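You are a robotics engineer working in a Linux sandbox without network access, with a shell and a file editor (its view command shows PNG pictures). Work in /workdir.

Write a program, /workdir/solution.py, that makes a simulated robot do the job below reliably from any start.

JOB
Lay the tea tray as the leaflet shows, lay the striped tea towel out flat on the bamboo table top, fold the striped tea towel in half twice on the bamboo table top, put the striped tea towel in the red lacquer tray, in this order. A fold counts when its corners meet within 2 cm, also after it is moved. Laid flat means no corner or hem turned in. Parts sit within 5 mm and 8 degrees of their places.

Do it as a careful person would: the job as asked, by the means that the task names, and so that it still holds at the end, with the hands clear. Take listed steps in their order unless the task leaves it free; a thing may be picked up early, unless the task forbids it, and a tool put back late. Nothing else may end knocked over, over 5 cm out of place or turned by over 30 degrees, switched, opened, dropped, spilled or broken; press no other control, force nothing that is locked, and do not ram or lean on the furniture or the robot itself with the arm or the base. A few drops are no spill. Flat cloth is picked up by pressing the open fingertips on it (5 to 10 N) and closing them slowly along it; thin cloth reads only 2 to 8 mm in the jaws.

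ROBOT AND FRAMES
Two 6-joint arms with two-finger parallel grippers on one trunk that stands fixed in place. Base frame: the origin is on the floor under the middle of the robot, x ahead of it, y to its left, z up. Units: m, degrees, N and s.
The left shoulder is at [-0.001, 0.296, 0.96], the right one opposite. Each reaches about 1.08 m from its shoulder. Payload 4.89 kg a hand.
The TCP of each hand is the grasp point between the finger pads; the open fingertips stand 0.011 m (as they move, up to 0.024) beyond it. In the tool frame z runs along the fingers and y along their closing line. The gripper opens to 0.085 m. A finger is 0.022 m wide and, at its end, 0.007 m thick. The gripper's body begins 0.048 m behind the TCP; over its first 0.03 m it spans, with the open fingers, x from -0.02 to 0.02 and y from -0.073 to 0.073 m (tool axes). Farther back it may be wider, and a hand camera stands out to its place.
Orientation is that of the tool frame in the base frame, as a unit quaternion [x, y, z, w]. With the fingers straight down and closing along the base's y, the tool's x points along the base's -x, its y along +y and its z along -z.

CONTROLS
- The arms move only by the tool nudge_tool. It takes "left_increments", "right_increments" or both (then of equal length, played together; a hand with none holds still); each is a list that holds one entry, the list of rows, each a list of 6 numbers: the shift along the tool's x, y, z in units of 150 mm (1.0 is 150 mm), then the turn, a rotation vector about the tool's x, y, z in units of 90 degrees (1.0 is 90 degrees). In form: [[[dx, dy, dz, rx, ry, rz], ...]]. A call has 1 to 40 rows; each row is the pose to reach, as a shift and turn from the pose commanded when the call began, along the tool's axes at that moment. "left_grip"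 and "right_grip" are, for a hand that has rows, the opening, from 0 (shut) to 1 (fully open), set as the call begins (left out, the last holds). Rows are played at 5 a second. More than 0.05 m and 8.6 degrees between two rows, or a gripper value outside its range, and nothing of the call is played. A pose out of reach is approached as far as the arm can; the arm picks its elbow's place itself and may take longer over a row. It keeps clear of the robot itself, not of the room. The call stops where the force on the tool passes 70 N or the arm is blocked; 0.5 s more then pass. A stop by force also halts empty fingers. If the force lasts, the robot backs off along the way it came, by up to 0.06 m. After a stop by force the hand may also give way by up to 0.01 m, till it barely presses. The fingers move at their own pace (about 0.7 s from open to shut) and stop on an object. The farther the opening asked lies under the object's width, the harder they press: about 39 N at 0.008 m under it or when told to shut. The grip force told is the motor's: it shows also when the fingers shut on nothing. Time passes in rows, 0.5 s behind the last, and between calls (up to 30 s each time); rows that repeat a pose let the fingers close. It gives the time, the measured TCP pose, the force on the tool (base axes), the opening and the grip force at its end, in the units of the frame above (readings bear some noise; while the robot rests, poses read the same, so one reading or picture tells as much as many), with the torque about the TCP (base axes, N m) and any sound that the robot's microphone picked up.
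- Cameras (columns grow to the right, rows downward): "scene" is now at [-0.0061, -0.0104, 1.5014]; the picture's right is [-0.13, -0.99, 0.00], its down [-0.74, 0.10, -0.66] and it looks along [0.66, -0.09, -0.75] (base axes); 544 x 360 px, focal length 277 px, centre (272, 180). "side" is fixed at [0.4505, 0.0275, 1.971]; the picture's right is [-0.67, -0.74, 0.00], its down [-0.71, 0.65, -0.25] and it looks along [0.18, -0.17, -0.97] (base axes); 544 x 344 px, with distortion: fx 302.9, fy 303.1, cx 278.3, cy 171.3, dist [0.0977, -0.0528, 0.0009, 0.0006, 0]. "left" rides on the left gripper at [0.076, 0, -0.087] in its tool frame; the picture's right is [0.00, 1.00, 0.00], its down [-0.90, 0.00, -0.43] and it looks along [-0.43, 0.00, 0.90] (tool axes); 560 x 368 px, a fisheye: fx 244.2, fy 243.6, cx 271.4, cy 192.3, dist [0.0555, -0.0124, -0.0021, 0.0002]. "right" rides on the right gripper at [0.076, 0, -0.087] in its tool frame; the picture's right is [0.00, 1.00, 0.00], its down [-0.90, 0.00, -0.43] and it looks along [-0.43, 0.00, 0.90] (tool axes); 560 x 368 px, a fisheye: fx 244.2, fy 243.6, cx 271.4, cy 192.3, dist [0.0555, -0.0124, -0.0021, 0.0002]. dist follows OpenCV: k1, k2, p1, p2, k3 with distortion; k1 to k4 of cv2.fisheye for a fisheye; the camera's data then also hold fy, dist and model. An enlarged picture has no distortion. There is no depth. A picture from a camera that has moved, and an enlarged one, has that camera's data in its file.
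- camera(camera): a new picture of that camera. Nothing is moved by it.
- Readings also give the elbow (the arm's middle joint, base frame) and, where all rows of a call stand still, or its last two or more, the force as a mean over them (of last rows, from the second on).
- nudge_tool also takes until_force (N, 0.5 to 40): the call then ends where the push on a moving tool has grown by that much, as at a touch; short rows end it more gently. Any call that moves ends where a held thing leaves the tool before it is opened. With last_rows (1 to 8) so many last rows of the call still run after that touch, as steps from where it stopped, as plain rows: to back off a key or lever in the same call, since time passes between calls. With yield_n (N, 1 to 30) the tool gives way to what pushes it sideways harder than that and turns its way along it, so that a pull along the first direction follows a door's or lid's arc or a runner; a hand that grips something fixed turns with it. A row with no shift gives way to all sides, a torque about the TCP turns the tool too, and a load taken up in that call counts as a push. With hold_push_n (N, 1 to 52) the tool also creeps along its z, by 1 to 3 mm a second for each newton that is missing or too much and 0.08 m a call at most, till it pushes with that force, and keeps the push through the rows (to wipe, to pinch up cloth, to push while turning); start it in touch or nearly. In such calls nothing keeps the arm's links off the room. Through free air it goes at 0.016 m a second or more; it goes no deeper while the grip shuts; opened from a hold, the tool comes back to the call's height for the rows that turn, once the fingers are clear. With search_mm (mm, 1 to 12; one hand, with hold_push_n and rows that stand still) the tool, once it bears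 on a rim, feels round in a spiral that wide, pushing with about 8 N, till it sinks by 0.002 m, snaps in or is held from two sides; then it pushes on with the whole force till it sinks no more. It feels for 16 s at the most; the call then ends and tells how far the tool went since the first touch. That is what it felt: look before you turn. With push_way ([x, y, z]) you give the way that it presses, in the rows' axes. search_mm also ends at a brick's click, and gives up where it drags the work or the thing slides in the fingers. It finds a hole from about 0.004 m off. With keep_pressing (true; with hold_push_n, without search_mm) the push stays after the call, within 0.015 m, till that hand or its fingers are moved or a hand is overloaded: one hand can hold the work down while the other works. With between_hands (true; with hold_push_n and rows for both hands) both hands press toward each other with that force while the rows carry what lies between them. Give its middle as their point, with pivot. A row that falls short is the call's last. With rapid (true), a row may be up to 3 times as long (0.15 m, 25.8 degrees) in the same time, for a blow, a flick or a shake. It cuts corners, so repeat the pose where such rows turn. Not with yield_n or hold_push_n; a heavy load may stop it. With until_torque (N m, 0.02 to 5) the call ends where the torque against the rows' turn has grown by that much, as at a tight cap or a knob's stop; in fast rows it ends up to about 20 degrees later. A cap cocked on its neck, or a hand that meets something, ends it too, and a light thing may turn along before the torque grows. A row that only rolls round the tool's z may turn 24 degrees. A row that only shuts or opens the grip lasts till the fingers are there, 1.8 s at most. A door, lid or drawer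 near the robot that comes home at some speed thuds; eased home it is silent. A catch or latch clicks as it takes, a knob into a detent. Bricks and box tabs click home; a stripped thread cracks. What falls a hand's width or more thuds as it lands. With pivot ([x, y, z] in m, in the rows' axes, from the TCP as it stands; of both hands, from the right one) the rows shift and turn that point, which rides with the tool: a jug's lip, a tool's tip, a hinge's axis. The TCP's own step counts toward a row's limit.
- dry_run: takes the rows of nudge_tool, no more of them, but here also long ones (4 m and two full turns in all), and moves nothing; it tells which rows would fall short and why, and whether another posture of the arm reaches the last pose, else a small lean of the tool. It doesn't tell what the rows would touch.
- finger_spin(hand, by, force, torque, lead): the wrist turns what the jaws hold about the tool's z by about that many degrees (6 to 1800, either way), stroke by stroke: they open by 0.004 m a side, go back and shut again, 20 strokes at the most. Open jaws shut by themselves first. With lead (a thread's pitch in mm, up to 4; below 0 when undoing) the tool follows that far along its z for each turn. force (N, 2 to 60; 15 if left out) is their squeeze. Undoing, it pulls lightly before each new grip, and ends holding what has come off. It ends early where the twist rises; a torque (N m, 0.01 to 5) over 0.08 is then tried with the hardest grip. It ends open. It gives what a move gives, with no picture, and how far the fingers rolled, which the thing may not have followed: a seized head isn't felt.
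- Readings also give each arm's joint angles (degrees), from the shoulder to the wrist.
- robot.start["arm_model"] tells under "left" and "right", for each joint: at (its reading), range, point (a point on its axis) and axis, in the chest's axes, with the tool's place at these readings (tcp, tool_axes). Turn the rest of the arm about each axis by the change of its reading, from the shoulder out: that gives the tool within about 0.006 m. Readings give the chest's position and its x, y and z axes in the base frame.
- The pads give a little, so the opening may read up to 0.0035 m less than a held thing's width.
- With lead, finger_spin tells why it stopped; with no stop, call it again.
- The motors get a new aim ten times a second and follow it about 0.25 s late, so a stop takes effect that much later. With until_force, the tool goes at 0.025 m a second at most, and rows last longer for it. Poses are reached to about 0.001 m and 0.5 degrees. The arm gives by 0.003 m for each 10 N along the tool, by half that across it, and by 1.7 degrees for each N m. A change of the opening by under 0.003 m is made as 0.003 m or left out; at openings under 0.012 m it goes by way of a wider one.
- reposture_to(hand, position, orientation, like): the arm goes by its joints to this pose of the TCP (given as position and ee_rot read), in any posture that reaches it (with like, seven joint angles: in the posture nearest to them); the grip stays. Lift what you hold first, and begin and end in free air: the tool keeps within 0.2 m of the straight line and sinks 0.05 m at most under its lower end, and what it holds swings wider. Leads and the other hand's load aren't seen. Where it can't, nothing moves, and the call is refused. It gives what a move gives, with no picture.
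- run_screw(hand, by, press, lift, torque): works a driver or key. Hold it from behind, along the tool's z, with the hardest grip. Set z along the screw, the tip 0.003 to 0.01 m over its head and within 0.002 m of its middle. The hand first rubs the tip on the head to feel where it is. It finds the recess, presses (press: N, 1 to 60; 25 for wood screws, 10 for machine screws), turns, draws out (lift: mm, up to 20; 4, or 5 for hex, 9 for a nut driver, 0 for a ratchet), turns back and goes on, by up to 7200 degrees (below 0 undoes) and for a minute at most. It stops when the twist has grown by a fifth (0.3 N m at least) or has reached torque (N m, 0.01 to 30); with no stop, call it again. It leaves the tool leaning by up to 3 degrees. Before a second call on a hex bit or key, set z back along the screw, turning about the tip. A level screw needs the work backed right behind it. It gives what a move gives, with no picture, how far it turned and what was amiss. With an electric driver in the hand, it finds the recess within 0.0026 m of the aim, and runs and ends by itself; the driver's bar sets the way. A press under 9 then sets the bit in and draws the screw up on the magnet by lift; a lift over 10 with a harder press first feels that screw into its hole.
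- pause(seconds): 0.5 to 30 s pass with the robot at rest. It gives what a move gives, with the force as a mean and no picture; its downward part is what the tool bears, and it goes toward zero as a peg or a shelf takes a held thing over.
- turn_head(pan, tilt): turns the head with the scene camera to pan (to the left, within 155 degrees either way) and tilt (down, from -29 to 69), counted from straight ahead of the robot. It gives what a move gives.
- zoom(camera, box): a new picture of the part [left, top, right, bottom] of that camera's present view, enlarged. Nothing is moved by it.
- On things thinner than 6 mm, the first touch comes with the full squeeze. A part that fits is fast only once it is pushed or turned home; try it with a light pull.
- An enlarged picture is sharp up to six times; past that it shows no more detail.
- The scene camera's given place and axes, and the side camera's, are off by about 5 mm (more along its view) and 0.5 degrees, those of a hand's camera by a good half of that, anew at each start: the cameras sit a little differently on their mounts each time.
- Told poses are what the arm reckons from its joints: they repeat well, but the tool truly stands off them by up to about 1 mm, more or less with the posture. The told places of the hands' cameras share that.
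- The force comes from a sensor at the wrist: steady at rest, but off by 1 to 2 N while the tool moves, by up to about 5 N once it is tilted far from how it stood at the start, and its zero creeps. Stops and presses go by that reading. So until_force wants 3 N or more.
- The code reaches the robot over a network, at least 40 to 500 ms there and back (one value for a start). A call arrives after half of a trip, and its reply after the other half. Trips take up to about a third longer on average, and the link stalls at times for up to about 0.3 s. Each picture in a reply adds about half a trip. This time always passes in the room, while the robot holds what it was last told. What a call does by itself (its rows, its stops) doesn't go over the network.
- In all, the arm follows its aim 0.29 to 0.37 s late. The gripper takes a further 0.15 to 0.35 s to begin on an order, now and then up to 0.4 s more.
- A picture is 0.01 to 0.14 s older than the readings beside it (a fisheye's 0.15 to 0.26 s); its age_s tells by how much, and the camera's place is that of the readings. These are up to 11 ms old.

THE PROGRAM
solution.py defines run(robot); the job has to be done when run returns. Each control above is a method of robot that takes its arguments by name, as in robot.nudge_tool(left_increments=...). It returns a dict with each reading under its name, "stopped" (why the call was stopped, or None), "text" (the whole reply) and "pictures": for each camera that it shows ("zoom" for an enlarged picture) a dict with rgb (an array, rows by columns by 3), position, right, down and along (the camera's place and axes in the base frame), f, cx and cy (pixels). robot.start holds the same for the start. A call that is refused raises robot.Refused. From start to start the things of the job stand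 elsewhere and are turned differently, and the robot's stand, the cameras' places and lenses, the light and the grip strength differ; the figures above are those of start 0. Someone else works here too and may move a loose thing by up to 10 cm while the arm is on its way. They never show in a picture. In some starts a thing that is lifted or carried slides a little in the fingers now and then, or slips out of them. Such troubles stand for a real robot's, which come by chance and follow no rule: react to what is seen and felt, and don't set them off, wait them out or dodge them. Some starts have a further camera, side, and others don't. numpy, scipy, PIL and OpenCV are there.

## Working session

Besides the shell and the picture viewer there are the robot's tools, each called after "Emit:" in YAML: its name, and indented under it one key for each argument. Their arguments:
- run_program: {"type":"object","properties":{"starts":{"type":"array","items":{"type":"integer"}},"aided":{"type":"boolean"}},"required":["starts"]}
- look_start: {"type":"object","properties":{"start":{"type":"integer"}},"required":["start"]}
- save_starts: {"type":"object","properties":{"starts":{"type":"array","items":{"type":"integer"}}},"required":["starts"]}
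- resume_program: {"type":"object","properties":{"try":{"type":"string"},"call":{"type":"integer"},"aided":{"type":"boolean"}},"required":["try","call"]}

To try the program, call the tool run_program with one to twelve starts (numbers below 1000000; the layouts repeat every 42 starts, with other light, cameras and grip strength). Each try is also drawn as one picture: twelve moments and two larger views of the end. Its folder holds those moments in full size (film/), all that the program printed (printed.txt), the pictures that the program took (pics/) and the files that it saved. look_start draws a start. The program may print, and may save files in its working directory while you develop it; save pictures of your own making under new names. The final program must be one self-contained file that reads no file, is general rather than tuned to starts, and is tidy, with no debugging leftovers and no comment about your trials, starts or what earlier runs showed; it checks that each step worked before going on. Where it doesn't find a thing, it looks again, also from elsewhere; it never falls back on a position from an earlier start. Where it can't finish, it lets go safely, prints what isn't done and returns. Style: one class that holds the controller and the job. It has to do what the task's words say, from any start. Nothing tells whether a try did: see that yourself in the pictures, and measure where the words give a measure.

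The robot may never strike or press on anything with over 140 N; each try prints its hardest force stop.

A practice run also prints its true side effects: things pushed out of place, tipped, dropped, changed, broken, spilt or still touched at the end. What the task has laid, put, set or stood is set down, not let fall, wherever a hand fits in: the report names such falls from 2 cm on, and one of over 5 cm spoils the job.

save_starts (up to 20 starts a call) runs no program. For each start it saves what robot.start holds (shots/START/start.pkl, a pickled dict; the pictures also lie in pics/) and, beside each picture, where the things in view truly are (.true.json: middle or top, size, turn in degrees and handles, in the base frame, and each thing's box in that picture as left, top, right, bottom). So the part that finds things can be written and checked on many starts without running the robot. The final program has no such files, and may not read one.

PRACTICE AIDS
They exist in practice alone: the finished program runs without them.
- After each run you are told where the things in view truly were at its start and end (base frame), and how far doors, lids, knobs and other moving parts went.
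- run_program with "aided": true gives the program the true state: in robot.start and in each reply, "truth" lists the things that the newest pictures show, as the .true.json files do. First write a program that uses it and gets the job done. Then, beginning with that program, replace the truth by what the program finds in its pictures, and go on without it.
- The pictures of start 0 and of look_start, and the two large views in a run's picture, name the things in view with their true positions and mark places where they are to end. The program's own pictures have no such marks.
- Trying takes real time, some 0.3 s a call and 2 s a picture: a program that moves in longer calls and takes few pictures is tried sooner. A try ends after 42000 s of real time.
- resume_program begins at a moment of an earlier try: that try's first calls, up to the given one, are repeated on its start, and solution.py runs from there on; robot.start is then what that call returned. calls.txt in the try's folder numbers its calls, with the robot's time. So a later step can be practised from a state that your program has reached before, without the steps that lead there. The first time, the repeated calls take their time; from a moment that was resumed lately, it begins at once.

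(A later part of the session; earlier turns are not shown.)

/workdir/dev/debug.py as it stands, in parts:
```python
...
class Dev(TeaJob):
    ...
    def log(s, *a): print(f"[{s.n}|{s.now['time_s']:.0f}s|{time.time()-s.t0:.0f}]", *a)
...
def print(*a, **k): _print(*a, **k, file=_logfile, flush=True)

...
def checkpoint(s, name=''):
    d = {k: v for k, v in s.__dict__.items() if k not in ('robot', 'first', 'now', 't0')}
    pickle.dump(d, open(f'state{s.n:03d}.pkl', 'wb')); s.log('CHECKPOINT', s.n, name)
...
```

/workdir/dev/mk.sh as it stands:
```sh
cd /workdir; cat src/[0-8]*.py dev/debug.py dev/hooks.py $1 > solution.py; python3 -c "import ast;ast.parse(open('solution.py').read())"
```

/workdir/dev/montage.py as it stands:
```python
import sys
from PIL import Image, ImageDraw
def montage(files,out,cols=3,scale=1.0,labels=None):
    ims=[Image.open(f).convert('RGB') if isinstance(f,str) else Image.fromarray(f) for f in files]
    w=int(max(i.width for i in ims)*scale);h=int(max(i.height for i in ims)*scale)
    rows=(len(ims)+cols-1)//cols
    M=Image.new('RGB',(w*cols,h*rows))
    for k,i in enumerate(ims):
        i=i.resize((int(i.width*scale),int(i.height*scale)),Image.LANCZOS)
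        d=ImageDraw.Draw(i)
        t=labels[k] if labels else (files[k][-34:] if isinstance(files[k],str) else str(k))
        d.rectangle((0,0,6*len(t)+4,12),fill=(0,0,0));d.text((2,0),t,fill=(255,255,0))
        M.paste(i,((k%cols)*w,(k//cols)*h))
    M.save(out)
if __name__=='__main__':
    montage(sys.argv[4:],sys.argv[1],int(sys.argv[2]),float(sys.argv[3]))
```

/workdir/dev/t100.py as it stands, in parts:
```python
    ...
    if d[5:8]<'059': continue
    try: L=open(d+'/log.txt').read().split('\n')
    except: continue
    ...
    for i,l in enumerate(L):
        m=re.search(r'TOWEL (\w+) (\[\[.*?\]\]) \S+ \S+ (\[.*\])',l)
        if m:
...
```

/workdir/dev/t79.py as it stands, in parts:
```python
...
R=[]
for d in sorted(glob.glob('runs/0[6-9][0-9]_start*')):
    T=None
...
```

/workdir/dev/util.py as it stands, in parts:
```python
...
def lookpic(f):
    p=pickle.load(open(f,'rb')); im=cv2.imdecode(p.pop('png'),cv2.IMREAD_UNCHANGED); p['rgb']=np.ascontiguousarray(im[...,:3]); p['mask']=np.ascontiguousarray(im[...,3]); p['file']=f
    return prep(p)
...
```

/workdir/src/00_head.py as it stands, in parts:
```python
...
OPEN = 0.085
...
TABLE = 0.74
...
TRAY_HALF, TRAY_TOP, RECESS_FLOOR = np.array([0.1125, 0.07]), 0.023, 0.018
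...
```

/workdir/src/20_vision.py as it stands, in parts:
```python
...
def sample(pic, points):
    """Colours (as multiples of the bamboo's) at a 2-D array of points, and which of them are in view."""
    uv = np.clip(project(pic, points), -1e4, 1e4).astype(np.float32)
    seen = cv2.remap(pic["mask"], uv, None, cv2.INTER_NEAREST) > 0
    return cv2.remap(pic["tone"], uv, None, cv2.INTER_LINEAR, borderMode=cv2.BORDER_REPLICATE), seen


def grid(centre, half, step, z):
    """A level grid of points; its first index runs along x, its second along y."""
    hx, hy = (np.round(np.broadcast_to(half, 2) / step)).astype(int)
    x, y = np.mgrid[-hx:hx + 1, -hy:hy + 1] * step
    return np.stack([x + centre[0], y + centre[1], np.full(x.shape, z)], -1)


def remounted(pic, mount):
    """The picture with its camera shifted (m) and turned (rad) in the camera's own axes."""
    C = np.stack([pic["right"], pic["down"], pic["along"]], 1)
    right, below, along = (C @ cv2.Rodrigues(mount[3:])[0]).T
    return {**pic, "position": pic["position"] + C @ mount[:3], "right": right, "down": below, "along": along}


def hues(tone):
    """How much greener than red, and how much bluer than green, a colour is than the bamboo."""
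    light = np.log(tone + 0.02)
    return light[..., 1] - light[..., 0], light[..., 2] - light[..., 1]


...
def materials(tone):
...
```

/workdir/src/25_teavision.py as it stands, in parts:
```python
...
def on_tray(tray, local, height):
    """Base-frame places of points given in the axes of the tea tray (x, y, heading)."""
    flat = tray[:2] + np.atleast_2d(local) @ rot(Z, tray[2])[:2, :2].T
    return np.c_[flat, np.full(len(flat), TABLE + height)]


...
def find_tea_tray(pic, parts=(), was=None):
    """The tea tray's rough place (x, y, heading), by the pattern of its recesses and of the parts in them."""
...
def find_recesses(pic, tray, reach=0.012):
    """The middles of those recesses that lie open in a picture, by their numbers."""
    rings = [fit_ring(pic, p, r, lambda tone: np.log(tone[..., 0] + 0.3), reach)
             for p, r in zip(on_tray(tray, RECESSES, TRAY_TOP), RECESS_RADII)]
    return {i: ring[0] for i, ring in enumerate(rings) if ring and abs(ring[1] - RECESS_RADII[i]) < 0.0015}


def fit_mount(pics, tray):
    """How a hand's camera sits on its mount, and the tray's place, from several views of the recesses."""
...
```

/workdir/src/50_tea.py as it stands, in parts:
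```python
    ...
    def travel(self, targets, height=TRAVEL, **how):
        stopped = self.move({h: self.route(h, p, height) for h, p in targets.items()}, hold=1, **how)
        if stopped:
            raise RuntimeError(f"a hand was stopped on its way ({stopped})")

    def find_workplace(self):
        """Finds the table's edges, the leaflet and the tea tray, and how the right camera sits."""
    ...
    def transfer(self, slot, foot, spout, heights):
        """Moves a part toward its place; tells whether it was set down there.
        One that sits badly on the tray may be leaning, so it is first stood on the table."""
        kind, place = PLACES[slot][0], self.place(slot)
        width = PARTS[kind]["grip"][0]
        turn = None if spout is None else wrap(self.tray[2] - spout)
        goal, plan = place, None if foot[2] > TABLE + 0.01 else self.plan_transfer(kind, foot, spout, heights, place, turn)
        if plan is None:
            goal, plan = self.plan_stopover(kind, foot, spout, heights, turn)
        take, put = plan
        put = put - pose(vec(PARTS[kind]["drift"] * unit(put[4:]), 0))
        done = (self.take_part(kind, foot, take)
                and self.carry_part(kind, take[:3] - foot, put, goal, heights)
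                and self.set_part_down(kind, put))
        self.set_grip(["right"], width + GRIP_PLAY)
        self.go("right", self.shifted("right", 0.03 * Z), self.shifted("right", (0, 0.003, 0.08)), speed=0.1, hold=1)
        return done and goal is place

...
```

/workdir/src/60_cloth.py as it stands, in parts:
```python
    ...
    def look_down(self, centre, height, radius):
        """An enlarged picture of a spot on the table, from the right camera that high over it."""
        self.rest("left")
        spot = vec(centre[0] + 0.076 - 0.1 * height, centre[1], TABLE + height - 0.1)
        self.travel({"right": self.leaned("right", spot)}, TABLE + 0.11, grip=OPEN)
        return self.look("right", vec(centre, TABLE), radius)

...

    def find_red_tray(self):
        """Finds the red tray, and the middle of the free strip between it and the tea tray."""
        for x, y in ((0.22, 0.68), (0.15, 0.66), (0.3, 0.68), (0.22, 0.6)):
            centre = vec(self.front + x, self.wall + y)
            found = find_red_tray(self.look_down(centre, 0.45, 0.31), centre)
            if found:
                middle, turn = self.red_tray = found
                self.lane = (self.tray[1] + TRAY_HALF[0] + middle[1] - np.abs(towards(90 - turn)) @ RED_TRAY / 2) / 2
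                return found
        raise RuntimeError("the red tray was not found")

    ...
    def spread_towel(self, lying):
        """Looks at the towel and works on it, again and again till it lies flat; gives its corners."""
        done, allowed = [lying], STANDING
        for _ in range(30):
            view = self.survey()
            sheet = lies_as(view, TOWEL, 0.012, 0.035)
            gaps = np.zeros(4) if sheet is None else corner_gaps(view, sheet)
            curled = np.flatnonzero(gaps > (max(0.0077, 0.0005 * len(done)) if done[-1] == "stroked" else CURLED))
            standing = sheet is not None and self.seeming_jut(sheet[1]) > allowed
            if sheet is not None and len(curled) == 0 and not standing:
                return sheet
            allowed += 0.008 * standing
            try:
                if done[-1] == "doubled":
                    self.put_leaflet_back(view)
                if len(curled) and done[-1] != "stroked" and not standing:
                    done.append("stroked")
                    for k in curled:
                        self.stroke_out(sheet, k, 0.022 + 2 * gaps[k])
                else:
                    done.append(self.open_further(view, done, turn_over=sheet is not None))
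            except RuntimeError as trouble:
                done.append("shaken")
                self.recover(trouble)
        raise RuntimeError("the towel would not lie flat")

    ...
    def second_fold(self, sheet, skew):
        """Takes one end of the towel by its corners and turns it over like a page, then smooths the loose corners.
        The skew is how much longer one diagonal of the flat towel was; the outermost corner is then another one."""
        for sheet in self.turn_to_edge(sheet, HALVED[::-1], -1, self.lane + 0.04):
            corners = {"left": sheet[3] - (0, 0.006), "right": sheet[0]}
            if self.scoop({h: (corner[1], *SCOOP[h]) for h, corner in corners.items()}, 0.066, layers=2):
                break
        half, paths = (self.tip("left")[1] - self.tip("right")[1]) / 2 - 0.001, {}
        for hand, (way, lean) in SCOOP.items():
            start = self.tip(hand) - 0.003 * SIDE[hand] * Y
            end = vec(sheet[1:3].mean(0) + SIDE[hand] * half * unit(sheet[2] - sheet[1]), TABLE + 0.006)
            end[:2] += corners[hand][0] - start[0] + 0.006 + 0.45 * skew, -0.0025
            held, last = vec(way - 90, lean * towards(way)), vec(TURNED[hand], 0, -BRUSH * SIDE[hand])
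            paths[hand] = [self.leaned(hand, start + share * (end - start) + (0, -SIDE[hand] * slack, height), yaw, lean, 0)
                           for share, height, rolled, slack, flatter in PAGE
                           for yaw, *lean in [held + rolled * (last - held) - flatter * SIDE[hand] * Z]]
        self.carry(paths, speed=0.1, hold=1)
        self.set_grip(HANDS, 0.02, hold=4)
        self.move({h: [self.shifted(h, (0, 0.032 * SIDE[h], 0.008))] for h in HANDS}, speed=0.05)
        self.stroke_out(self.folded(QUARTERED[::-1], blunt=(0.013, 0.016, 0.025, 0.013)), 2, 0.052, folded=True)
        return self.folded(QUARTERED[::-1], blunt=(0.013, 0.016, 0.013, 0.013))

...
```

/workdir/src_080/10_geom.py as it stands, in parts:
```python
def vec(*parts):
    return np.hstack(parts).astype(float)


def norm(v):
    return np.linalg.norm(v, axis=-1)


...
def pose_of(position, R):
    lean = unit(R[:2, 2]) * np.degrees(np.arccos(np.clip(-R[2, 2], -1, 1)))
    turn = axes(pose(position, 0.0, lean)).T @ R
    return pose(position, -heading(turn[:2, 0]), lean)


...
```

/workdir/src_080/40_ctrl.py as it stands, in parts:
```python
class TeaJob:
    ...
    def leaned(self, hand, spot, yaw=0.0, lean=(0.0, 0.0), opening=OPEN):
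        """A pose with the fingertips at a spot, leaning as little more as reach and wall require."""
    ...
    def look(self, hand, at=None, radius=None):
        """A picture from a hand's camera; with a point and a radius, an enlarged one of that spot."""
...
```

View /workdir/view/m.jpg

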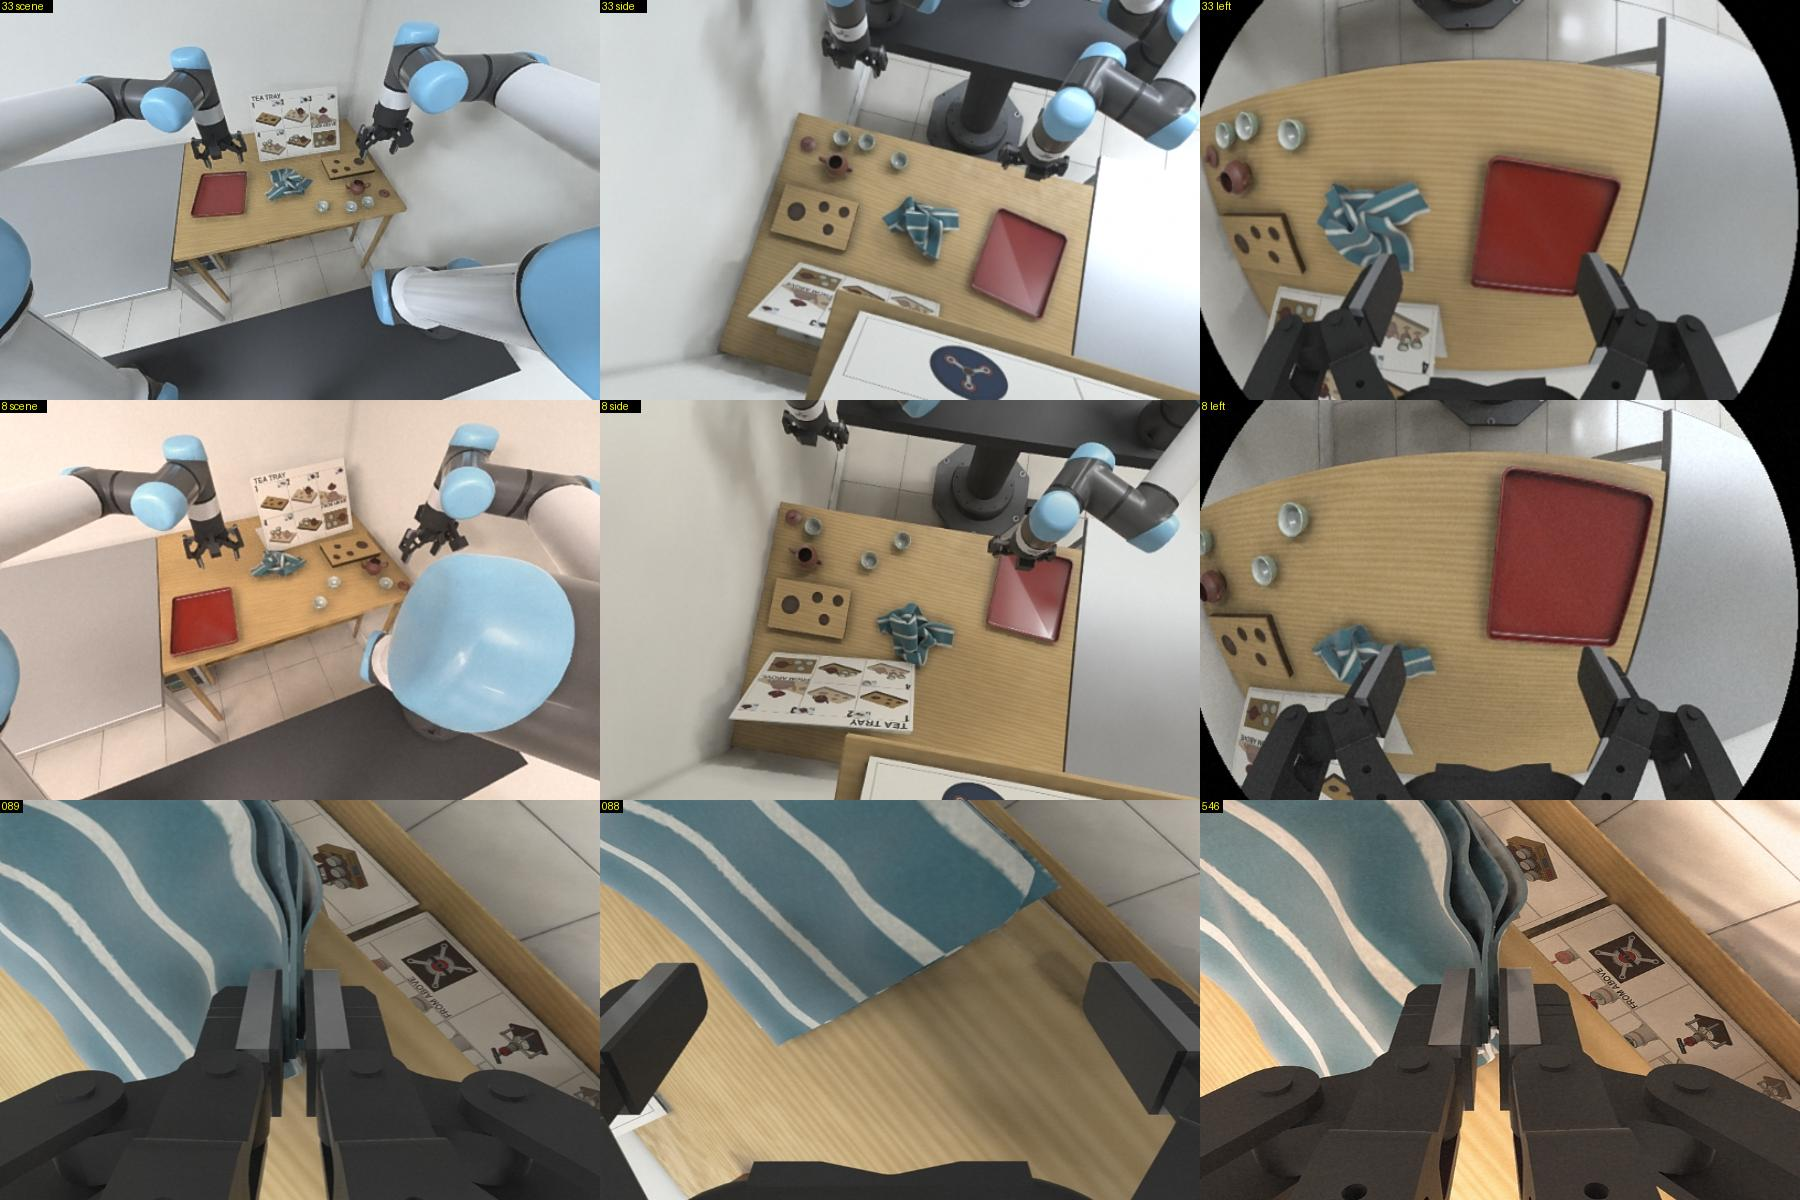

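```bash
cd /workdir && cat src/10_geom.py && cat > dev/t101.py <<'E'
exec(open('/workdir/dev/util.py').read())
R=[]
for d in sorted(glob.glob('runs/0[5-9][0-9]_start*')):
    if d[5:8]<'059': continue
    for f in sorted(glob.glob(d+'/look*.pkl'))[::-1][:25]:
        try: p=pickle.load(open(f,'rb'))
        except Exception: continue
        if p['tag']=='faces' and p['hand']=='left':
            n=p['now']; q=pose_of(np.array(n['left_position']),Rotation.from_quat(n['left_ee_rot']).as_matrix())
            if abs(q[3]-45)<20: R.append((n['left_joint angles'][4],d[5:],q.round(3).tolist(),n['left_joint angles'],n['left_gripper_width']))
for r in sorted(R)[-40:]: print(*r[1:])
E
python3 dev/t101.py
```

```text
def vec(*parts):
    return np.hstack(parts).astype(float)


def norm(v):
    return np.linalg.norm(v, axis=-1)


def unit(v):
    return np.asarray(v, float) / max(norm(v), 1e-9)


def heading(v):
    return np.degrees(np.arctan2(v[1], v[0]))


def towards(degrees):
    return np.stack([np.cos(np.radians(degrees)), np.sin(np.radians(degrees))], -1)


def wrap(degrees, period=360.0):
    return (degrees + period / 2) % period - period / 2


def rot(axis, degrees):
    return cv2.Rodrigues(unit(axis) * np.radians(degrees))[0]


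def rotvec(R):
    return Rotation.from_matrix(R).as_rotvec()


def pose(position, yaw=0.0, lean=(0.0, 0.0)):
    """A hand's pose: TCP, turn about the vertical, and the level way (degrees) the fingertips swing."""
    return vec(position, yaw, lean)


def above(p, height):
    return p + vec(height * Z, 0, 0, 0)


def axes(p):
    """The tool's axes at a pose."""
    swing = cv2.Rodrigues(np.radians([p[5], -p[4], 0.0]))[0]
    return swing @ rot(Z, p[3]) @ np.diag([-1.0, 1.0, -1.0])


def pose_of(position, R):
    lean = unit(R[:2, 2]) * np.degrees(np.arccos(np.clip(-R[2, 2], -1, 1)))
    turn = axes(pose(position, 0.0, lean)).T @ R
    return pose(position, -heading(turn[:2, 0]), lean)


def arm_chain(model, chest):
    """The moving joints of an arm, in the base frame."""
    keep = [i for i, a in enumerate(model["axis"]) if norm(a) > 0.5]
    return {"keep": keep, "at": np.array(model["at"])[keep], "range": np.array(model["range"])[keep],
            "point": np.array(model["point"])[keep] + chest, "axis": [unit(model["axis"][i]) for i in keep],
            "tcp": np.array(model["tcp"]) + chest, "axes": np.array(model["tool_axes"]).T}


def forward(arm, joints):
    """TCP, tool axes, joint points and joint axes of an arm."""
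    R, t, points, ways = np.eye(3), np.zeros(3), [], []
    for p, a, angle in zip(arm["point"], arm["axis"], np.radians(joints - arm["at"])):
        points.append(R @ p + t)
        ways.append(R @ a)
        turn = cv2.Rodrigues(a * angle)[0]
        t, R = t + R @ (p - turn @ p), R @ turn
    return R @ arm["tcp"] + t, R @ arm["axes"], np.array(points), np.array(ways)


def inverse(arm, p, joints):
    """Joint angles for a pose, well inside their ranges and near the given ones, or None."""
    R, (low, high) = axes(p), (arm["range"] + JOINT_MARGINS).T
    for _ in range(30):
        tcp, now, points, ways = forward(arm, joints)
        error = vec(p[:3] - tcp, 0.3 * cv2.Rodrigues(R @ now.T)[0].ravel())
        if norm(error) < 5e-4:
            return joints
        J = np.vstack([np.cross(ways, tcp - points).T, 0.3 * ways.T])
        step = np.degrees(np.linalg.solve(J.T @ J + 1e-4 * np.eye(6), J.T @ error))
        joints = np.clip(joints + step * min(1, 30 / np.abs(step).max()), low, high)
    return None


def fingertip(opening):
    """How far the fingertips stand beyond the TCP."""
    return np.sqrt(0.055 ** 2 - (opening / 2 - 0.006) ** 2) - 0.030


def tip_pose(spot, yaw, lean, opening):
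    """The pose at which the fingertips have their lowest edge at a spot."""
    p = pose(spot, yaw, lean)
    R = axes(p)
    p[:3] += np.abs(R[2, :2]) @ (0.011, opening / 2 + 0.007) * Z - fingertip(opening) * R[:, 2]
    return p


def laying_track(end, way, length, drag):
    """Fingertip places that lay hanging cloth out behind them, so that its hem trails from the first touch."""
    height = np.array([1.02, 0.95, 0.83, 0.62, 0.36, 0.1, 0]) * length
    return end + np.outer((LAYING - 1) * (length + drag), way) + np.outer(height, Z)


def trailing_track(start, goal, last):
    """Fingertip places that draw the folded towel by its near left corner over a rim, to arrive with a heading;
    and how far the towel has swung round at each of them."""
    way = vec(towards(last), 0)
    knots = [start, start + (0.03, 0.055, 0.01), np.maximum(goal - 0.24 * way, start + (0.03, 0.075, 0.027)),
             goal - 0.07 * way + 0.022 * Z, goal]
    spots = np.vstack([np.linspace(a, b, 7)[1:] for a, b in zip(knots, knots[1:])])
    axle, swings = start[:2] + TRAILING * towards(-40), []
    for spot in spots[:, :2]:
        axle = spot + TRAILING * unit(axle - spot)
        swings.append(wrap(heading(axle - spot) + 40))
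    return spots, swings


def finger_sections(opening):
    """Cross-sections (z, half width, inner y, outer y) of a finger, from its tip back."""
    tip, y = fingertip(opening), opening / 2
    return [(tip, 0.011, y, y + 0.007), (tip - 0.037, 0.0135, y, y + 0.017),
            (tip - 0.05, 0.018, y, y + 0.03), (-0.078, 0.02, 0.035, 0.073)]


def hand_hull(opening):
    """Points on the outside of the gripper and its camera, in the tool's axes."""
    sections = np.array(finger_sections(opening))
    sections = np.vstack([np.linspace(a, b, 4) for a, b in zip(sections, sections[1:])])
    fingers = [(a * x, side * y, z) for z, x, *ys in sections for y in ys for a in (-1, 0, 1) for side in (-1, 1)]
    body = [(*0.04 * towards(a), z) for a in range(0, 360, 45) for z in (-0.08, -0.12)]
    camera = [(0.076 + x, y, -0.095 + z) for x in (-0.02, 0.03) for y in (-0.025, 0, 0.025) for z in (-0.025, 0.02)]
    return np.array(fingers + body + camera)


def arm_balls(arm, joints):
    """The forearm and the wrist as balls: rows of x, y, z and radius."""
    tcp, R, points, _ = forward(arm, joints)
    chain = [*points[2:5], tcp - 0.242 * R[:, 2], tcp - 0.12 * R[:, 2]]
    balls = np.vstack([np.linspace(a + 0.02 * unit(a - b), b, 10) for a, b in zip(chain, chain[1:])])
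    return np.c_[balls, np.full(len(balls), 0.05)]
059_start141 [0.418, -0.077, 0.767, 45.259, 28.729, -28.468] [40.4, 42.9, 0.0, 126.4, 209.5, 87.1, 86.6] 0.0045
069_start381 [0.368, -0.108, 0.766, 33.082, 21.868, -34.164] [43.4, 42.7, 0.0, 127.2, 209.6, 81.0, 79.8] 0.0044
065_start95 [0.42, -0.074, 0.766, 45.099, 28.502, -28.689] [39.7, 42.8, 0.0, 126.7, 209.7, 86.4, 86.1] 0.0044
079_start534 [0.417, -0.072, 0.766, 44.78, 28.065, -28.526] [39.9, 42.7, 0.0, 127.2, 209.7, 86.5, 85.9] 0.004
067_start323 [0.367, -0.102, 0.766, 30.532, 20.65, -34.764] [42.2, 42.4, 0.0, 128.3, 209.8, 79.0, 76.7] 0.0043
089_start33 [0.42, -0.076, 0.767, 44.714, 28.344, -28.94] [39.9, 43.0, 0.0, 126.5, 209.8, 86.3, 86.0] 0.004
067_start324 [0.418, -0.076, 0.766, 45.259, 29.045, -28.325] [40.5, 43.0, 0.0, 126.5, 209.9, 87.5, 86.7] 0.0043
065_start96 [0.415, -0.069, 0.766, 44.893, 28.255, -28.292] [39.8, 42.5, 0.0, 127.6, 210.0, 86.7, 85.9] 0.004
068_start361 [0.416, -0.074, 0.766, 44.873, 28.812, -28.374] [40.4, 42.9, 0.0, 126.9, 210.2, 87.3, 86.2] 0.0043
067_start319 [0.415, -0.074, 0.765, 44.827, 28.602, -28.556] [40.4, 43.1, 0.0, 126.9, 210.3, 87.1, 86.3] 0.0045
068_start348 [0.418, -0.067, 0.766, 45.212, 28.27, -28.644] [39.2, 42.7, 0.0, 127.7, 210.4, 86.0, 85.9] 0.0044
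074_start487 [0.415, -0.075, 0.765, 44.873, 28.783, -28.625] [40.5, 43.0, 0.0, 126.9, 210.4, 87.2, 86.5] 0.0041
082_start575 [0.366, -0.102, 0.765, 33.082, 22.475, -33.741] [43.4, 42.7, 0.0, 128.1, 210.5, 81.7, 79.5] 0.0043
067_start296 [0.416, -0.064, 0.765, 45.052, 28.137, -28.464] [39.2, 42.5, 0.0, 128.2, 210.6, 86.1, 85.7] 0.0044
069_start400 [0.418, -0.067, 0.765, 44.714, 28.162, -28.783] [39.1, 42.8, 0.0, 127.7, 210.6, 85.8, 85.3] 0.0043
069_start407 [0.366, -0.1, 0.765, 32.579, 22.137, -34.02] [42.9, 42.6, 0.0, 128.4, 210.7, 81.0, 78.8] 0.0044
068_start343 [0.418, -0.063, 0.766, 45.052, 28.559, -28.275] [39.1, 42.5, 0.0, 128.2, 210.8, 86.4, 85.4] 0.004
074_start469 [0.416, -0.065, 0.766, 44.555, 28.347, -28.462] [39.3, 42.6, 0.0, 128.1, 210.8, 86.2, 85.3] 0.004
079_start506 [0.415, -0.063, 0.766, 45.212, 28.508, -28.297] [39.3, 42.5, 0.0, 128.4, 210.9, 86.5, 85.8] 0.0043
065_start91 [0.414, -0.061, 0.765, 45.052, 28.204, -28.315] [39.1, 42.4, 0.0, 128.8, 211.1, 86.1, 85.6] 0.0041
082_start556 [0.418, -0.058, 0.766, 44.939, 28.398, -28.259] [38.5, 42.4, 0.0, 128.8, 211.1, 85.9, 84.9] 0.0043
066_start274 [0.415, -0.064, 0.765, 44.601, 28.25, -28.775] [39.0, 42.6, 0.0, 128.4, 211.2, 85.8, 85.2] 0.0043
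069_start380 [0.417, -0.063, 0.766, 44.873, 28.361, -28.814] [38.9, 42.6, 0.0, 128.4, 211.3, 85.8, 85.4] 0.0043
069_start388 [0.418, -0.058, 0.766, 44.827, 28.352, -28.548] [38.4, 42.4, 0.0, 129.0, 211.3, 85.8, 84.9] 0.0044
082_start568 [0.416, -0.067, 0.765, 45.259, 28.979, -28.474] [39.7, 42.9, 0.0, 127.8, 211.3, 86.9, 86.1] 0.0044
065_start93 [0.417, -0.058, 0.766, 44.986, 28.551, -28.579] [38.5, 42.5, 0.0, 128.9, 211.6, 85.8, 85.0] 0.0044
067_start304 [0.415, -0.058, 0.766, 45.371, 28.707, -28.327] [38.8, 42.4, 0.0, 129.1, 211.7, 86.2, 85.6] 0.004
068_start345 [0.418, -0.061, 0.765, 44.76, 28.593, -28.86] [38.7, 42.8, 0.0, 128.5, 211.7, 85.8, 85.1] 0.0044
079_start513 [0.416, -0.06, 0.766, 45.099, 28.674, -28.493] [38.8, 42.6, 0.0, 128.8, 211.7, 86.0, 85.4] 0.0049
074_start478 [0.414, -0.055, 0.766, 45.052, 28.415, -28.22] [38.5, 42.2, 0.0, 129.7, 211.8, 85.9, 85.1] 0.0048
079_start505 [0.416, -0.054, 0.766, 44.667, 28.326, -28.321] [38.2, 42.2, 0.0, 129.6, 211.8, 85.6, 84.5] 0.0045
065_start88 [0.418, -0.054, 0.766, 45.259, 28.796, -28.318] [38.2, 42.4, 0.0, 129.4, 211.9, 85.9, 85.0] 0.004
074_start472 [0.418, -0.058, 0.766, 45.033, 28.666, -28.797] [38.3, 42.6, 0.0, 129.0, 212.0, 85.6, 84.9] 0.004
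065_start100 [0.416, -0.052, 0.764, 45.099, 28.53, -28.438] [38.1, 42.5, 0.0, 129.8, 212.4, 85.7, 84.8] 0.0045
067_start295 [0.416, -0.052, 0.766, 44.986, 28.762, -28.484] [38.0, 42.4, 0.0, 129.9, 212.6, 85.6, 84.5] 0.0045
068_start337 [0.418, -0.051, 0.765, 44.601, 28.182, -28.924] [37.4, 42.6, 0.0, 129.9, 212.6, 84.6, 84.0] 0.0073
066_start253 [0.416, -0.052, 0.766, 44.76, 28.593, -28.86] [37.8, 42.5, 0.0, 130.0, 212.9, 85.2, 84.4] 0.0044
074_start463 [0.416, -0.048, 0.765, 45.306, 28.672, -28.882] [37.3, 42.6, 0.0, 130.6, 213.6, 84.8, 84.5] 0.0038
067_start318 [0.365, -0.066, 0.765, 34.825, 23.089, -32.968] [40.1, 41.8, 0.0, 133.1, 214.1, 80.4, 78.3] 0.0045
082_start570 [0.368, -0.061, 0.766, 35.21, 23.5, -32.675] [39.7, 41.7, 0.0, 133.4, 214.4, 80.7, 78.2] 0.0041
```

```bash
cd /workdir && cat > dev/t102.py <<'E'
exec(open('/workdir/dev/util.py').read())
R=[]
for d in sorted(glob.glob('runs/0[5-9][0-9]_start*')):
    if d[5:8]<'065': continue
    S=sorted(glob.glob(d+'/state*.pkl'))
    if not S: continue
    s=pickle.load(open(S[0],'rb')); t=s['truth'].get('bamboo table top')
    if not t or s.get('front') is None: continue
    t=t[0]; R.append((1000*(s['front']-t['top'][0]+t['size'][1]/2),1000*(s['wall']-t['top'][1]+t['size'][0]/2),d[5:],t['top'],t['size'],t['yaw']))
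for r in sorted(R)[:4]+sorted(R)[-14:]: print('%.1f %.1f'%r[:2],*r[2:])
print(len(R),np.percentile([r[0] for r in R],[0,5,25,50,75,95,100]).round(1))
E
python3 dev/t102.py; grep -n "" runs/080_start33/printed.txt | head; grep -n "force" runs/080_start33/calls.txt | head
```

```text
-10.0 -6.0 067_start300 [0.884, -0.22, 0.74] [0.93, 0.69] -90.0
-10.0 -4.0 069_start378 [0.834, -0.12, 0.74] [0.93, 0.69] -90.0
-8.0 -8.0 066_start260 [0.784, -0.22, 0.74] [0.93, 0.69] -90.0
-8.0 -6.0 068_start342 [0.884, -0.22, 0.74] [0.93, 0.69] -90.0
-4.0 -2.0 074_start464 [0.784, -0.12, 0.74] [0.93, 0.69] -90.0
-4.0 -2.0 074_start472 [0.784, -0.12, 0.74] [0.93, 0.69] -90.0
-4.0 -8.0 065_start107 [0.834, -0.17, 0.74] [0.93, 0.69] -90.0
-4.0 -6.0 067_start294 [0.834, -0.12, 0.74] [0.93, 0.69] -90.0
-4.0 -6.0 069_start397 [0.834, -0.17, 0.74] [0.93, 0.69] -90.0
-4.0 -4.0 066_start266 [0.834, -0.17, 0.74] [0.93, 0.69] -90.0
-2.0 -6.0 065_start86 [0.784, -0.12, 0.74] [0.93, 0.69] -90.0
-2.0 -4.0 069_start384 [0.884, -0.22, 0.74] [0.93, 0.69] -90.0
-2.0 -4.0 079_start531 [0.784, -0.22, 0.74] [0.93, 0.69] -90.0
-2.0 -4.0 065_start95 [0.784, -0.12, 0.74] [0.93, 0.69] -90.0
-2.0 -4.0 068_start339 [0.734, -0.17, 0.74] [0.93, 0.69] -90.0
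-2.0 -4.0 082_start33 [0.784, -0.12, 0.74] [0.93, 0.69] -90.0
-2.0 -4.0 088_start33 [0.784, -0.12, 0.74] [0.93, 0.69] -90.0
-2.0 -4.0 089_start33 [0.784, -0.12, 0.74] [0.93, 0.69] -90.0
91 [-10.  -8.  -6.  -6.  -4.  -2.  -2.]
```

```bash
cd /workdir && cat > dev/t103.py <<'E'
exec(open('/workdir/dev/util.py').read())
from multiprocessing import Pool
cv2.setNumThreads(1)
def edge(pic, front, y, half, mode):
    points = grid((front, y), (0.015, half), 0.0005, TABLE)
    tone, seen = sample(pic, points)
    if mode==0: f=tone
    if mode==1: f=np.log(tone+.05)
    if mode==2: f=hues(tone)[1][...,None]
    slope = norm(ndimage.gaussian_filter1d(f, 2, axis=0, order=1, mode='nearest'))
    ok=seen.all(0)&(materials(tone)['wood'][-12:].all(0))
    if ok.sum()<40: return np.nan
    return np.median(points[slope.argmax(0),0,0][ok])
def one(d):
    S=sorted(glob.glob(d+'/state*.pkl'))
    if not S: return []
    s=pickle.load(open(S[0],'rb')); t=s['truth'].get('bamboo table top')
    if not t or s.get('front') is None: return []
    true=t[0]['top'][0]-.345; out={}
    for f in sorted(glob.glob(d+'/look*.pkl'))[:60]:
        p=pickle.load(open(f,'rb')); k=p['tag']+('F' if p.get('model')=='fisheye' else '')
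        if k in('find_red_tray','survey','lay_tea_trayF') and k not in out:
            p=lookpic(f); y=s['wall']+{'find_red_tray':.6,'survey':.48,'lay_tea_trayF':.35}[k]
            out[k]=[1000*(edge(p,s['front'],y,.15,m)-true) for m in range(3)]
    if len(out)<3: return []
    return [(d[5:],1000*(s['front']-true),*out['lay_tea_trayF'],*out['find_red_tray'],*out['survey'])]
R=sum(Pool(8).map(one,[d for d in sorted(glob.glob('runs/0[6-9][0-9]_start*')) if d[5:8]>='065']),[])
A=np.array([r[1:] for r in R]); print(len(A)); print(np.nanpercentile(A,[0,5,50,95,100],axis=0).round(1)); print(np.nanstd(A,0).round(2),np.isnan(A).sum(0))
for r in sorted(R,key=lambda r:r[1])[:5]+sorted(R,key=lambda r:r[1])[-8:]: print(r[0],np.round(r[1:],1))
E
python3 dev/t103.py
```

```text
89
[[-10.   -9.5 -10.  -12.   -9.5  -9.5  -9.  -10.  -10.  -11. ]
 [ -8.   -7.5  -8.   -9.8  -8.5  -8.5  -8.5  -8.   -8.5  -8.5]
 [ -6.   -6.   -6.   -7.5  -6.   -6.   -6.5  -6.   -6.   -6.5]
 [ -2.   -4.   -4.2  -5.   -3.5  -3.5  -4.   -3.5  -4.   -4. ]
 [ -2.   -1.5  -1.5  -3.   -2.5  -2.5  -3.5  -2.5  -2.5  -3.5]]
[1.61 1.3  1.3  1.58 1.43 1.44 1.34 1.47 1.47 1.42] [ 0  0  0  0 18 18 18  0  0  0]
067_start300 [-10.   -9.5  -9.5 -11.5   nan   nan   nan -10.  -10.  -11. ]
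069_start378 [-10.   -9.5 -10.  -12.    nan   nan   nan  -9.5  -9.5 -10. ]
065_start91 [-8.  -7.5 -7.5 -9.5 -7.  -7.5 -8.  -7.5 -7.5 -8. ]
066_start258 [-8.  -6.5 -6.5 -8.5  nan  nan  nan -6.5 -6.5 -6.5]
066_start260 [-8.  -7.  -7.  -7.  -9.5 -9.5 -9.  -8.  -8.5 -8.5]
067_start294 [-4.  -5.5 -5.5 -6.5  nan  nan  nan -5.5 -5.5 -6. ]
069_start397 [-4.  -6.  -6.  -4.5 -6.  -6.  -6.  -6.  -6.  -6. ]
065_start86 [-2.  -3.5 -3.5 -5.5 -2.5 -2.5 -3.5 -2.5 -2.5 -3.5]
065_start95 [-2.  -4.  -4.  -4.  -5.  -5.  -5.5 -5.5 -5.5 -5.5]
068_start339 [-2.  -1.5 -1.5 -3.  -3.5 -4.  -4.  -3.5 -4.  -4. ]
069_start384 [-2.  -4.  -4.5 -5.   nan  nan  nan -4.5 -4.5 -4.5]
079_start531 [-2.  -4.  -4.5 -6.5 -3.5 -3.5 -4.  -3.  -3.  -4. ]
082_start33 [-2.  -4.5 -4.5 -6.5 -5.  -5.5 -5.5 -4.  -4.  -4.5]
```

```bash
cd /workdir && cat > dev/t104.py <<'E'
exec(open('/workdir/dev/t103.py').read().split('def one')[0])
def one(d):
    S=sorted(glob.glob(d+'/state*.pkl'))
    if not S: return []
    s=pickle.load(open(S[0],'rb')); t=s['truth'].get('bamboo table top')
    if not t or s.get('front') is None: return []
    true=t[0]['top'][0]-.345; out=[]
    for f in sorted(glob.glob(d+'/look*.pkl'))[:40]:
        p=pickle.load(open(f,'rb'))
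        if p['tag'] in('locate','take_part') and p['position'][0]<true+.08:
            p=lookpic(f); e=1000*(edge(p,s['front'],p['position'][1],.06,0)-true)
            if np.isfinite(e): out.append((d[5:],1000*(s['front']-true),e,p['position'][2]-TABLE,p['position'][0]-true,p['tag']=='locate'))
    return out
R=sum(Pool(8).map(one,[d for d in sorted(glob.glob('runs/0[6-9][0-9]_start*')) if d[5:8]>='065']),[])
A=np.array([r[1:] for r in R],float)
for k in (0,1):
    B=A[A[:,-1]==k]; print(len(B)); print(np.percentile(B,[0,5,25,50,75,95,100],axis=0).round(3)); print(B.std(0).round(2))
for r in sorted(R,key=lambda r:r[1])[:10]+sorted(R,key=lambda r:r[1])[-16:]: print(r[0],np.round(r[1:],3))
E
python3 dev/t104.py
```

```text
23
[[-10.    -13.5     0.168  -0.073   0.   ]
 [ -8.    -13.45    0.17   -0.072   0.   ]
 [ -6.    -10.5     0.184  -0.005   0.   ]
 [ -6.     -5.5     0.196   0.018   0.   ]
 [ -4.     -4.25    0.213   0.038   0.   ]
 [ -2.2    -4.      0.219   0.042   0.   ]
 [ -2.     -3.      0.221   0.054   0.   ]]
[1.92 3.53 0.02 0.04 0.  ]
223
[[-10.    -20.5     0.24   -0.048   1.   ]
 [ -8.    -15.      0.245  -0.031   1.   ]
 [ -6.     -6.5     0.249  -0.017   1.   ]
 [ -6.     -6.      0.252  -0.007   1.   ]
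 [ -4.     -5.      0.256   0.007   1.   ]
 [ -2.     -4.      0.261   0.023   1.   ]
 [ -2.     -3.5     0.266   0.028   1.   ]]
[1.62 3.1  0.   0.02 0.  ]
067_start300 [-10.     -8.      0.248  -0.018   1.   ]
067_start300 [-10.     -7.5     0.195   0.035   0.   ]
067_start300 [-10.     -9.5     0.25   -0.037   1.   ]
067_start300 [-10.     -8.      0.247  -0.02    1.   ]
069_start378 [-10.     -8.      0.248  -0.016   1.   ]
069_start378 [-10.     -7.5     0.248  -0.009   1.   ]
065_start91 [-8.   -6.    0.24 -0.    1.  ]
066_start258 [-8.    -7.5    0.254 -0.021  1.   ]
066_start258 [-8.    -5.5    0.203  0.039  0.   ]
066_start258 [-8.    -9.     0.259 -0.042  1.   ]
065_start95 [-2.    -5.     0.26  -0.022  1.   ]
065_start95 [-2.    -7.5    0.254  0.023  1.   ]
065_start95 [-2.    -5.     0.253 -0.006  1.   ]
068_start339 [-2.    -4.5    0.251 -0.008  1.   ]
068_start339 [-2.    -5.5    0.252 -0.017  1.   ]
068_start339 [-2.    -6.     0.252 -0.027  1.   ]
068_start339 [-2.    -4.     0.188  0.002  0.   ]
069_start384 [-2.    -4.     0.248 -0.005  1.   ]
069_start384 [-2.    -4.     0.196  0.054  0.   ]
069_start384 [-2.    -6.     0.252 -0.033  1.   ]
069_start384 [-2.    -4.5    0.247 -0.014  1.   ]
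079_start531 [-2.    -5.     0.248 -0.027  1.   ]
079_start531 [-2.    -4.5    0.248 -0.013  1.   ]
082_start33 [-2.    -5.5    0.243 -0.015  1.   ]
082_start33 [-2.    -5.     0.251 -0.014  1.   ]
082_start33 [-2.    -5.     0.251  0.017  1.   ]
```

```bash
cd /workdir && cat > dev/t105.py <<'E'
exec(open('/workdir/dev/t103.py').read().split('def one')[0])
import re,ast
def undo(pic,m):
    C=np.stack([pic['right'],pic['down'],pic['along']],1)@cv2.Rodrigues(m[3:])[0].T
    return {**pic,'position':pic['position']-C@m[:3],'right':C[:,0],'down':C[:,1],'along':C[:,2]}
def one(d):
    S=sorted(glob.glob(d+'/state*.pkl')); F=sorted(glob.glob(d+'/look*.pkl'))
    if not S or not F or not F[0].endswith('003.pkl'): return []
    s=pickle.load(open(S[0],'rb')); t=s['truth'].get('bamboo table top')
    if not t or s.get('front') is None: return []
    true=t[0]['top'][0]-.3505; P=[lookpic(f) for f in F[1:5]]
    tray=find_tea_tray(P[0])
    if tray is None or P[1].get('model')=='fisheye': return []
    a=fit_mount(P[1:],tray)
    if a is None: return []
    b=fit_mount(P,a[1])
    if b is None: print('fail',d,len(find_recesses(P[0],a[1]))); return []
    sv=next(f for f in F if pickle.load(open(f,'rb'))['tag']=='survey'); p=undo(lookpic(sv),s['mount']['right'])
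    e=[1000*(edge(remounted(p,m[0]),s['front'],s['wall']+.48,.15,0)-true) for m in (a,b)]
    f=[1000*(edge(remounted(P[0],m[0]),s['front'],s['wall']+.35,.15,0)-true) for m in (a,b)]
    L=open(d+'/log.txt').read().split('\n'); off=[np.nan]*2
    for i,l in enumerate(L):
        if 'stroke_out' in l and ', 2, 0.052' in l:
            c=np.array(ast.literal_eval(re.search(r'(\[\[.*?\]\])',L[i+1])[1]),float); c=c[np.argsort(c[:,2])]
            off=c[2:,:2].mean(0)-c[:2,:2].mean(0)
    return [(d[5:],*e,*f,*off,len(find_recesses(P[0],a[1])))]
R=sum(Pool(8).map(one,[d for d in sorted(glob.glob('runs/0[6-9][0-9]_start*')) if d[5:8]>='065']),[])
A=np.array([r[1:] for r in R]); print(len(A)); print(np.nanpercentile(A,[0,5,50,95,100],axis=0).round(1)); print(np.nanstd(A,0).round(2))
k=np.isfinite(A).all(1); print(k.sum(),np.corrcoef(A[k,0],A[k,4])[0,1],np.polyfit(A[k,0],A[k,4],1))
for r in sorted(R,key=lambda r:r[1])[:6]+sorted(R,key=lambda r:r[1])[-8:]: print(r[0],np.round(r[1:],1))
E
python3 dev/t105.py
```

```text
fail runs/065_start103 0
88
[[-4.5 -4.  -3.5 -4.  -5.  -5.5  0. ]
 [-2.5 -2.5 -2.  -2.3 -1.7 -4.7  0. ]
 [-0.5 -0.5  0.  -0.5  3.   0.5  4. ]
 [ 2.   1.3  1.5  1.3  6.7  5.   4. ]
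 [ 3.   2.   3.   2.5  7.   6.   4. ]]
[1.47 1.19 1.33 1.2  2.68 3.19 1.53]
27 0.5630412297443504 [1.0483 3.2296]
067_start300 [-4.5 -4.  -3.5 -4.   nan  nan  3. ]
069_start378 [-4.  -3.5 -3.5 -3.5  nan  nan  4. ]
069_start380 [-3.  -3.  -1.5 -3.   nan  nan  3. ]
074_start479 [-3.  -1.5 -2.  -1.5  1.   2.5  2. ]
068_start342 [-2.5 -2.  -2.5 -2.   nan  nan  4. ]
082_start551 [-2.5 -2.5 -1.5 -1.5 -5.  -0.5  0. ]
082_start33 [1.5 0.  1.5 0.  6.  5.  3. ]
082_start556 [ 1.5  1.   1.5  0.   4.5 -4.   4. ]
068_start339 [2.  0.5 3.  1.  nan nan 4. ]
069_start405 [2.  1.  1.5 1.  nan nan 3. ]
074_start472 [ 2.   1.5  1.5  1.5  3.  -1.5  4. ]
079_start520 [2.5 1.  2.5 1.5 nan nan 4. ]
079_start531 [2.5 2.  3.  2.5 7.  0.5 1. ]
065_start86 [3.  1.  2.5 1.  nan nan 4. ]
```

```bash
cd /workdir && cat > dev/e37.py <<'E'
def run(robot):
    global S
    try:
        s=S=Dev(robot); s.find_workplace(); checkpoint(s)
        s.tag='high'; spot=on_tray(s.tray,(0.015,0),TRAY_TOP)[0]
        s.travel({"right": s.leaned("right", spot + vec(0.03,0,0.35))}, grip=OPEN); s.look('right',spot,.12)
        s.tag='low'
        s.travel({"right": s.leaned("right", spot + vec(0.03,0,0.08))}, grip=OPEN); s.look('right',spot,.12)
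        s.tag='survey'; s.look_down(vec(s.front+.2,s.wall+.48),.47,.31)
        s.log('END')
    except Exception: print(traceback.format_exc())
E
sh dev/mk.sh dev/e37.py
```

```text
(no output)
```

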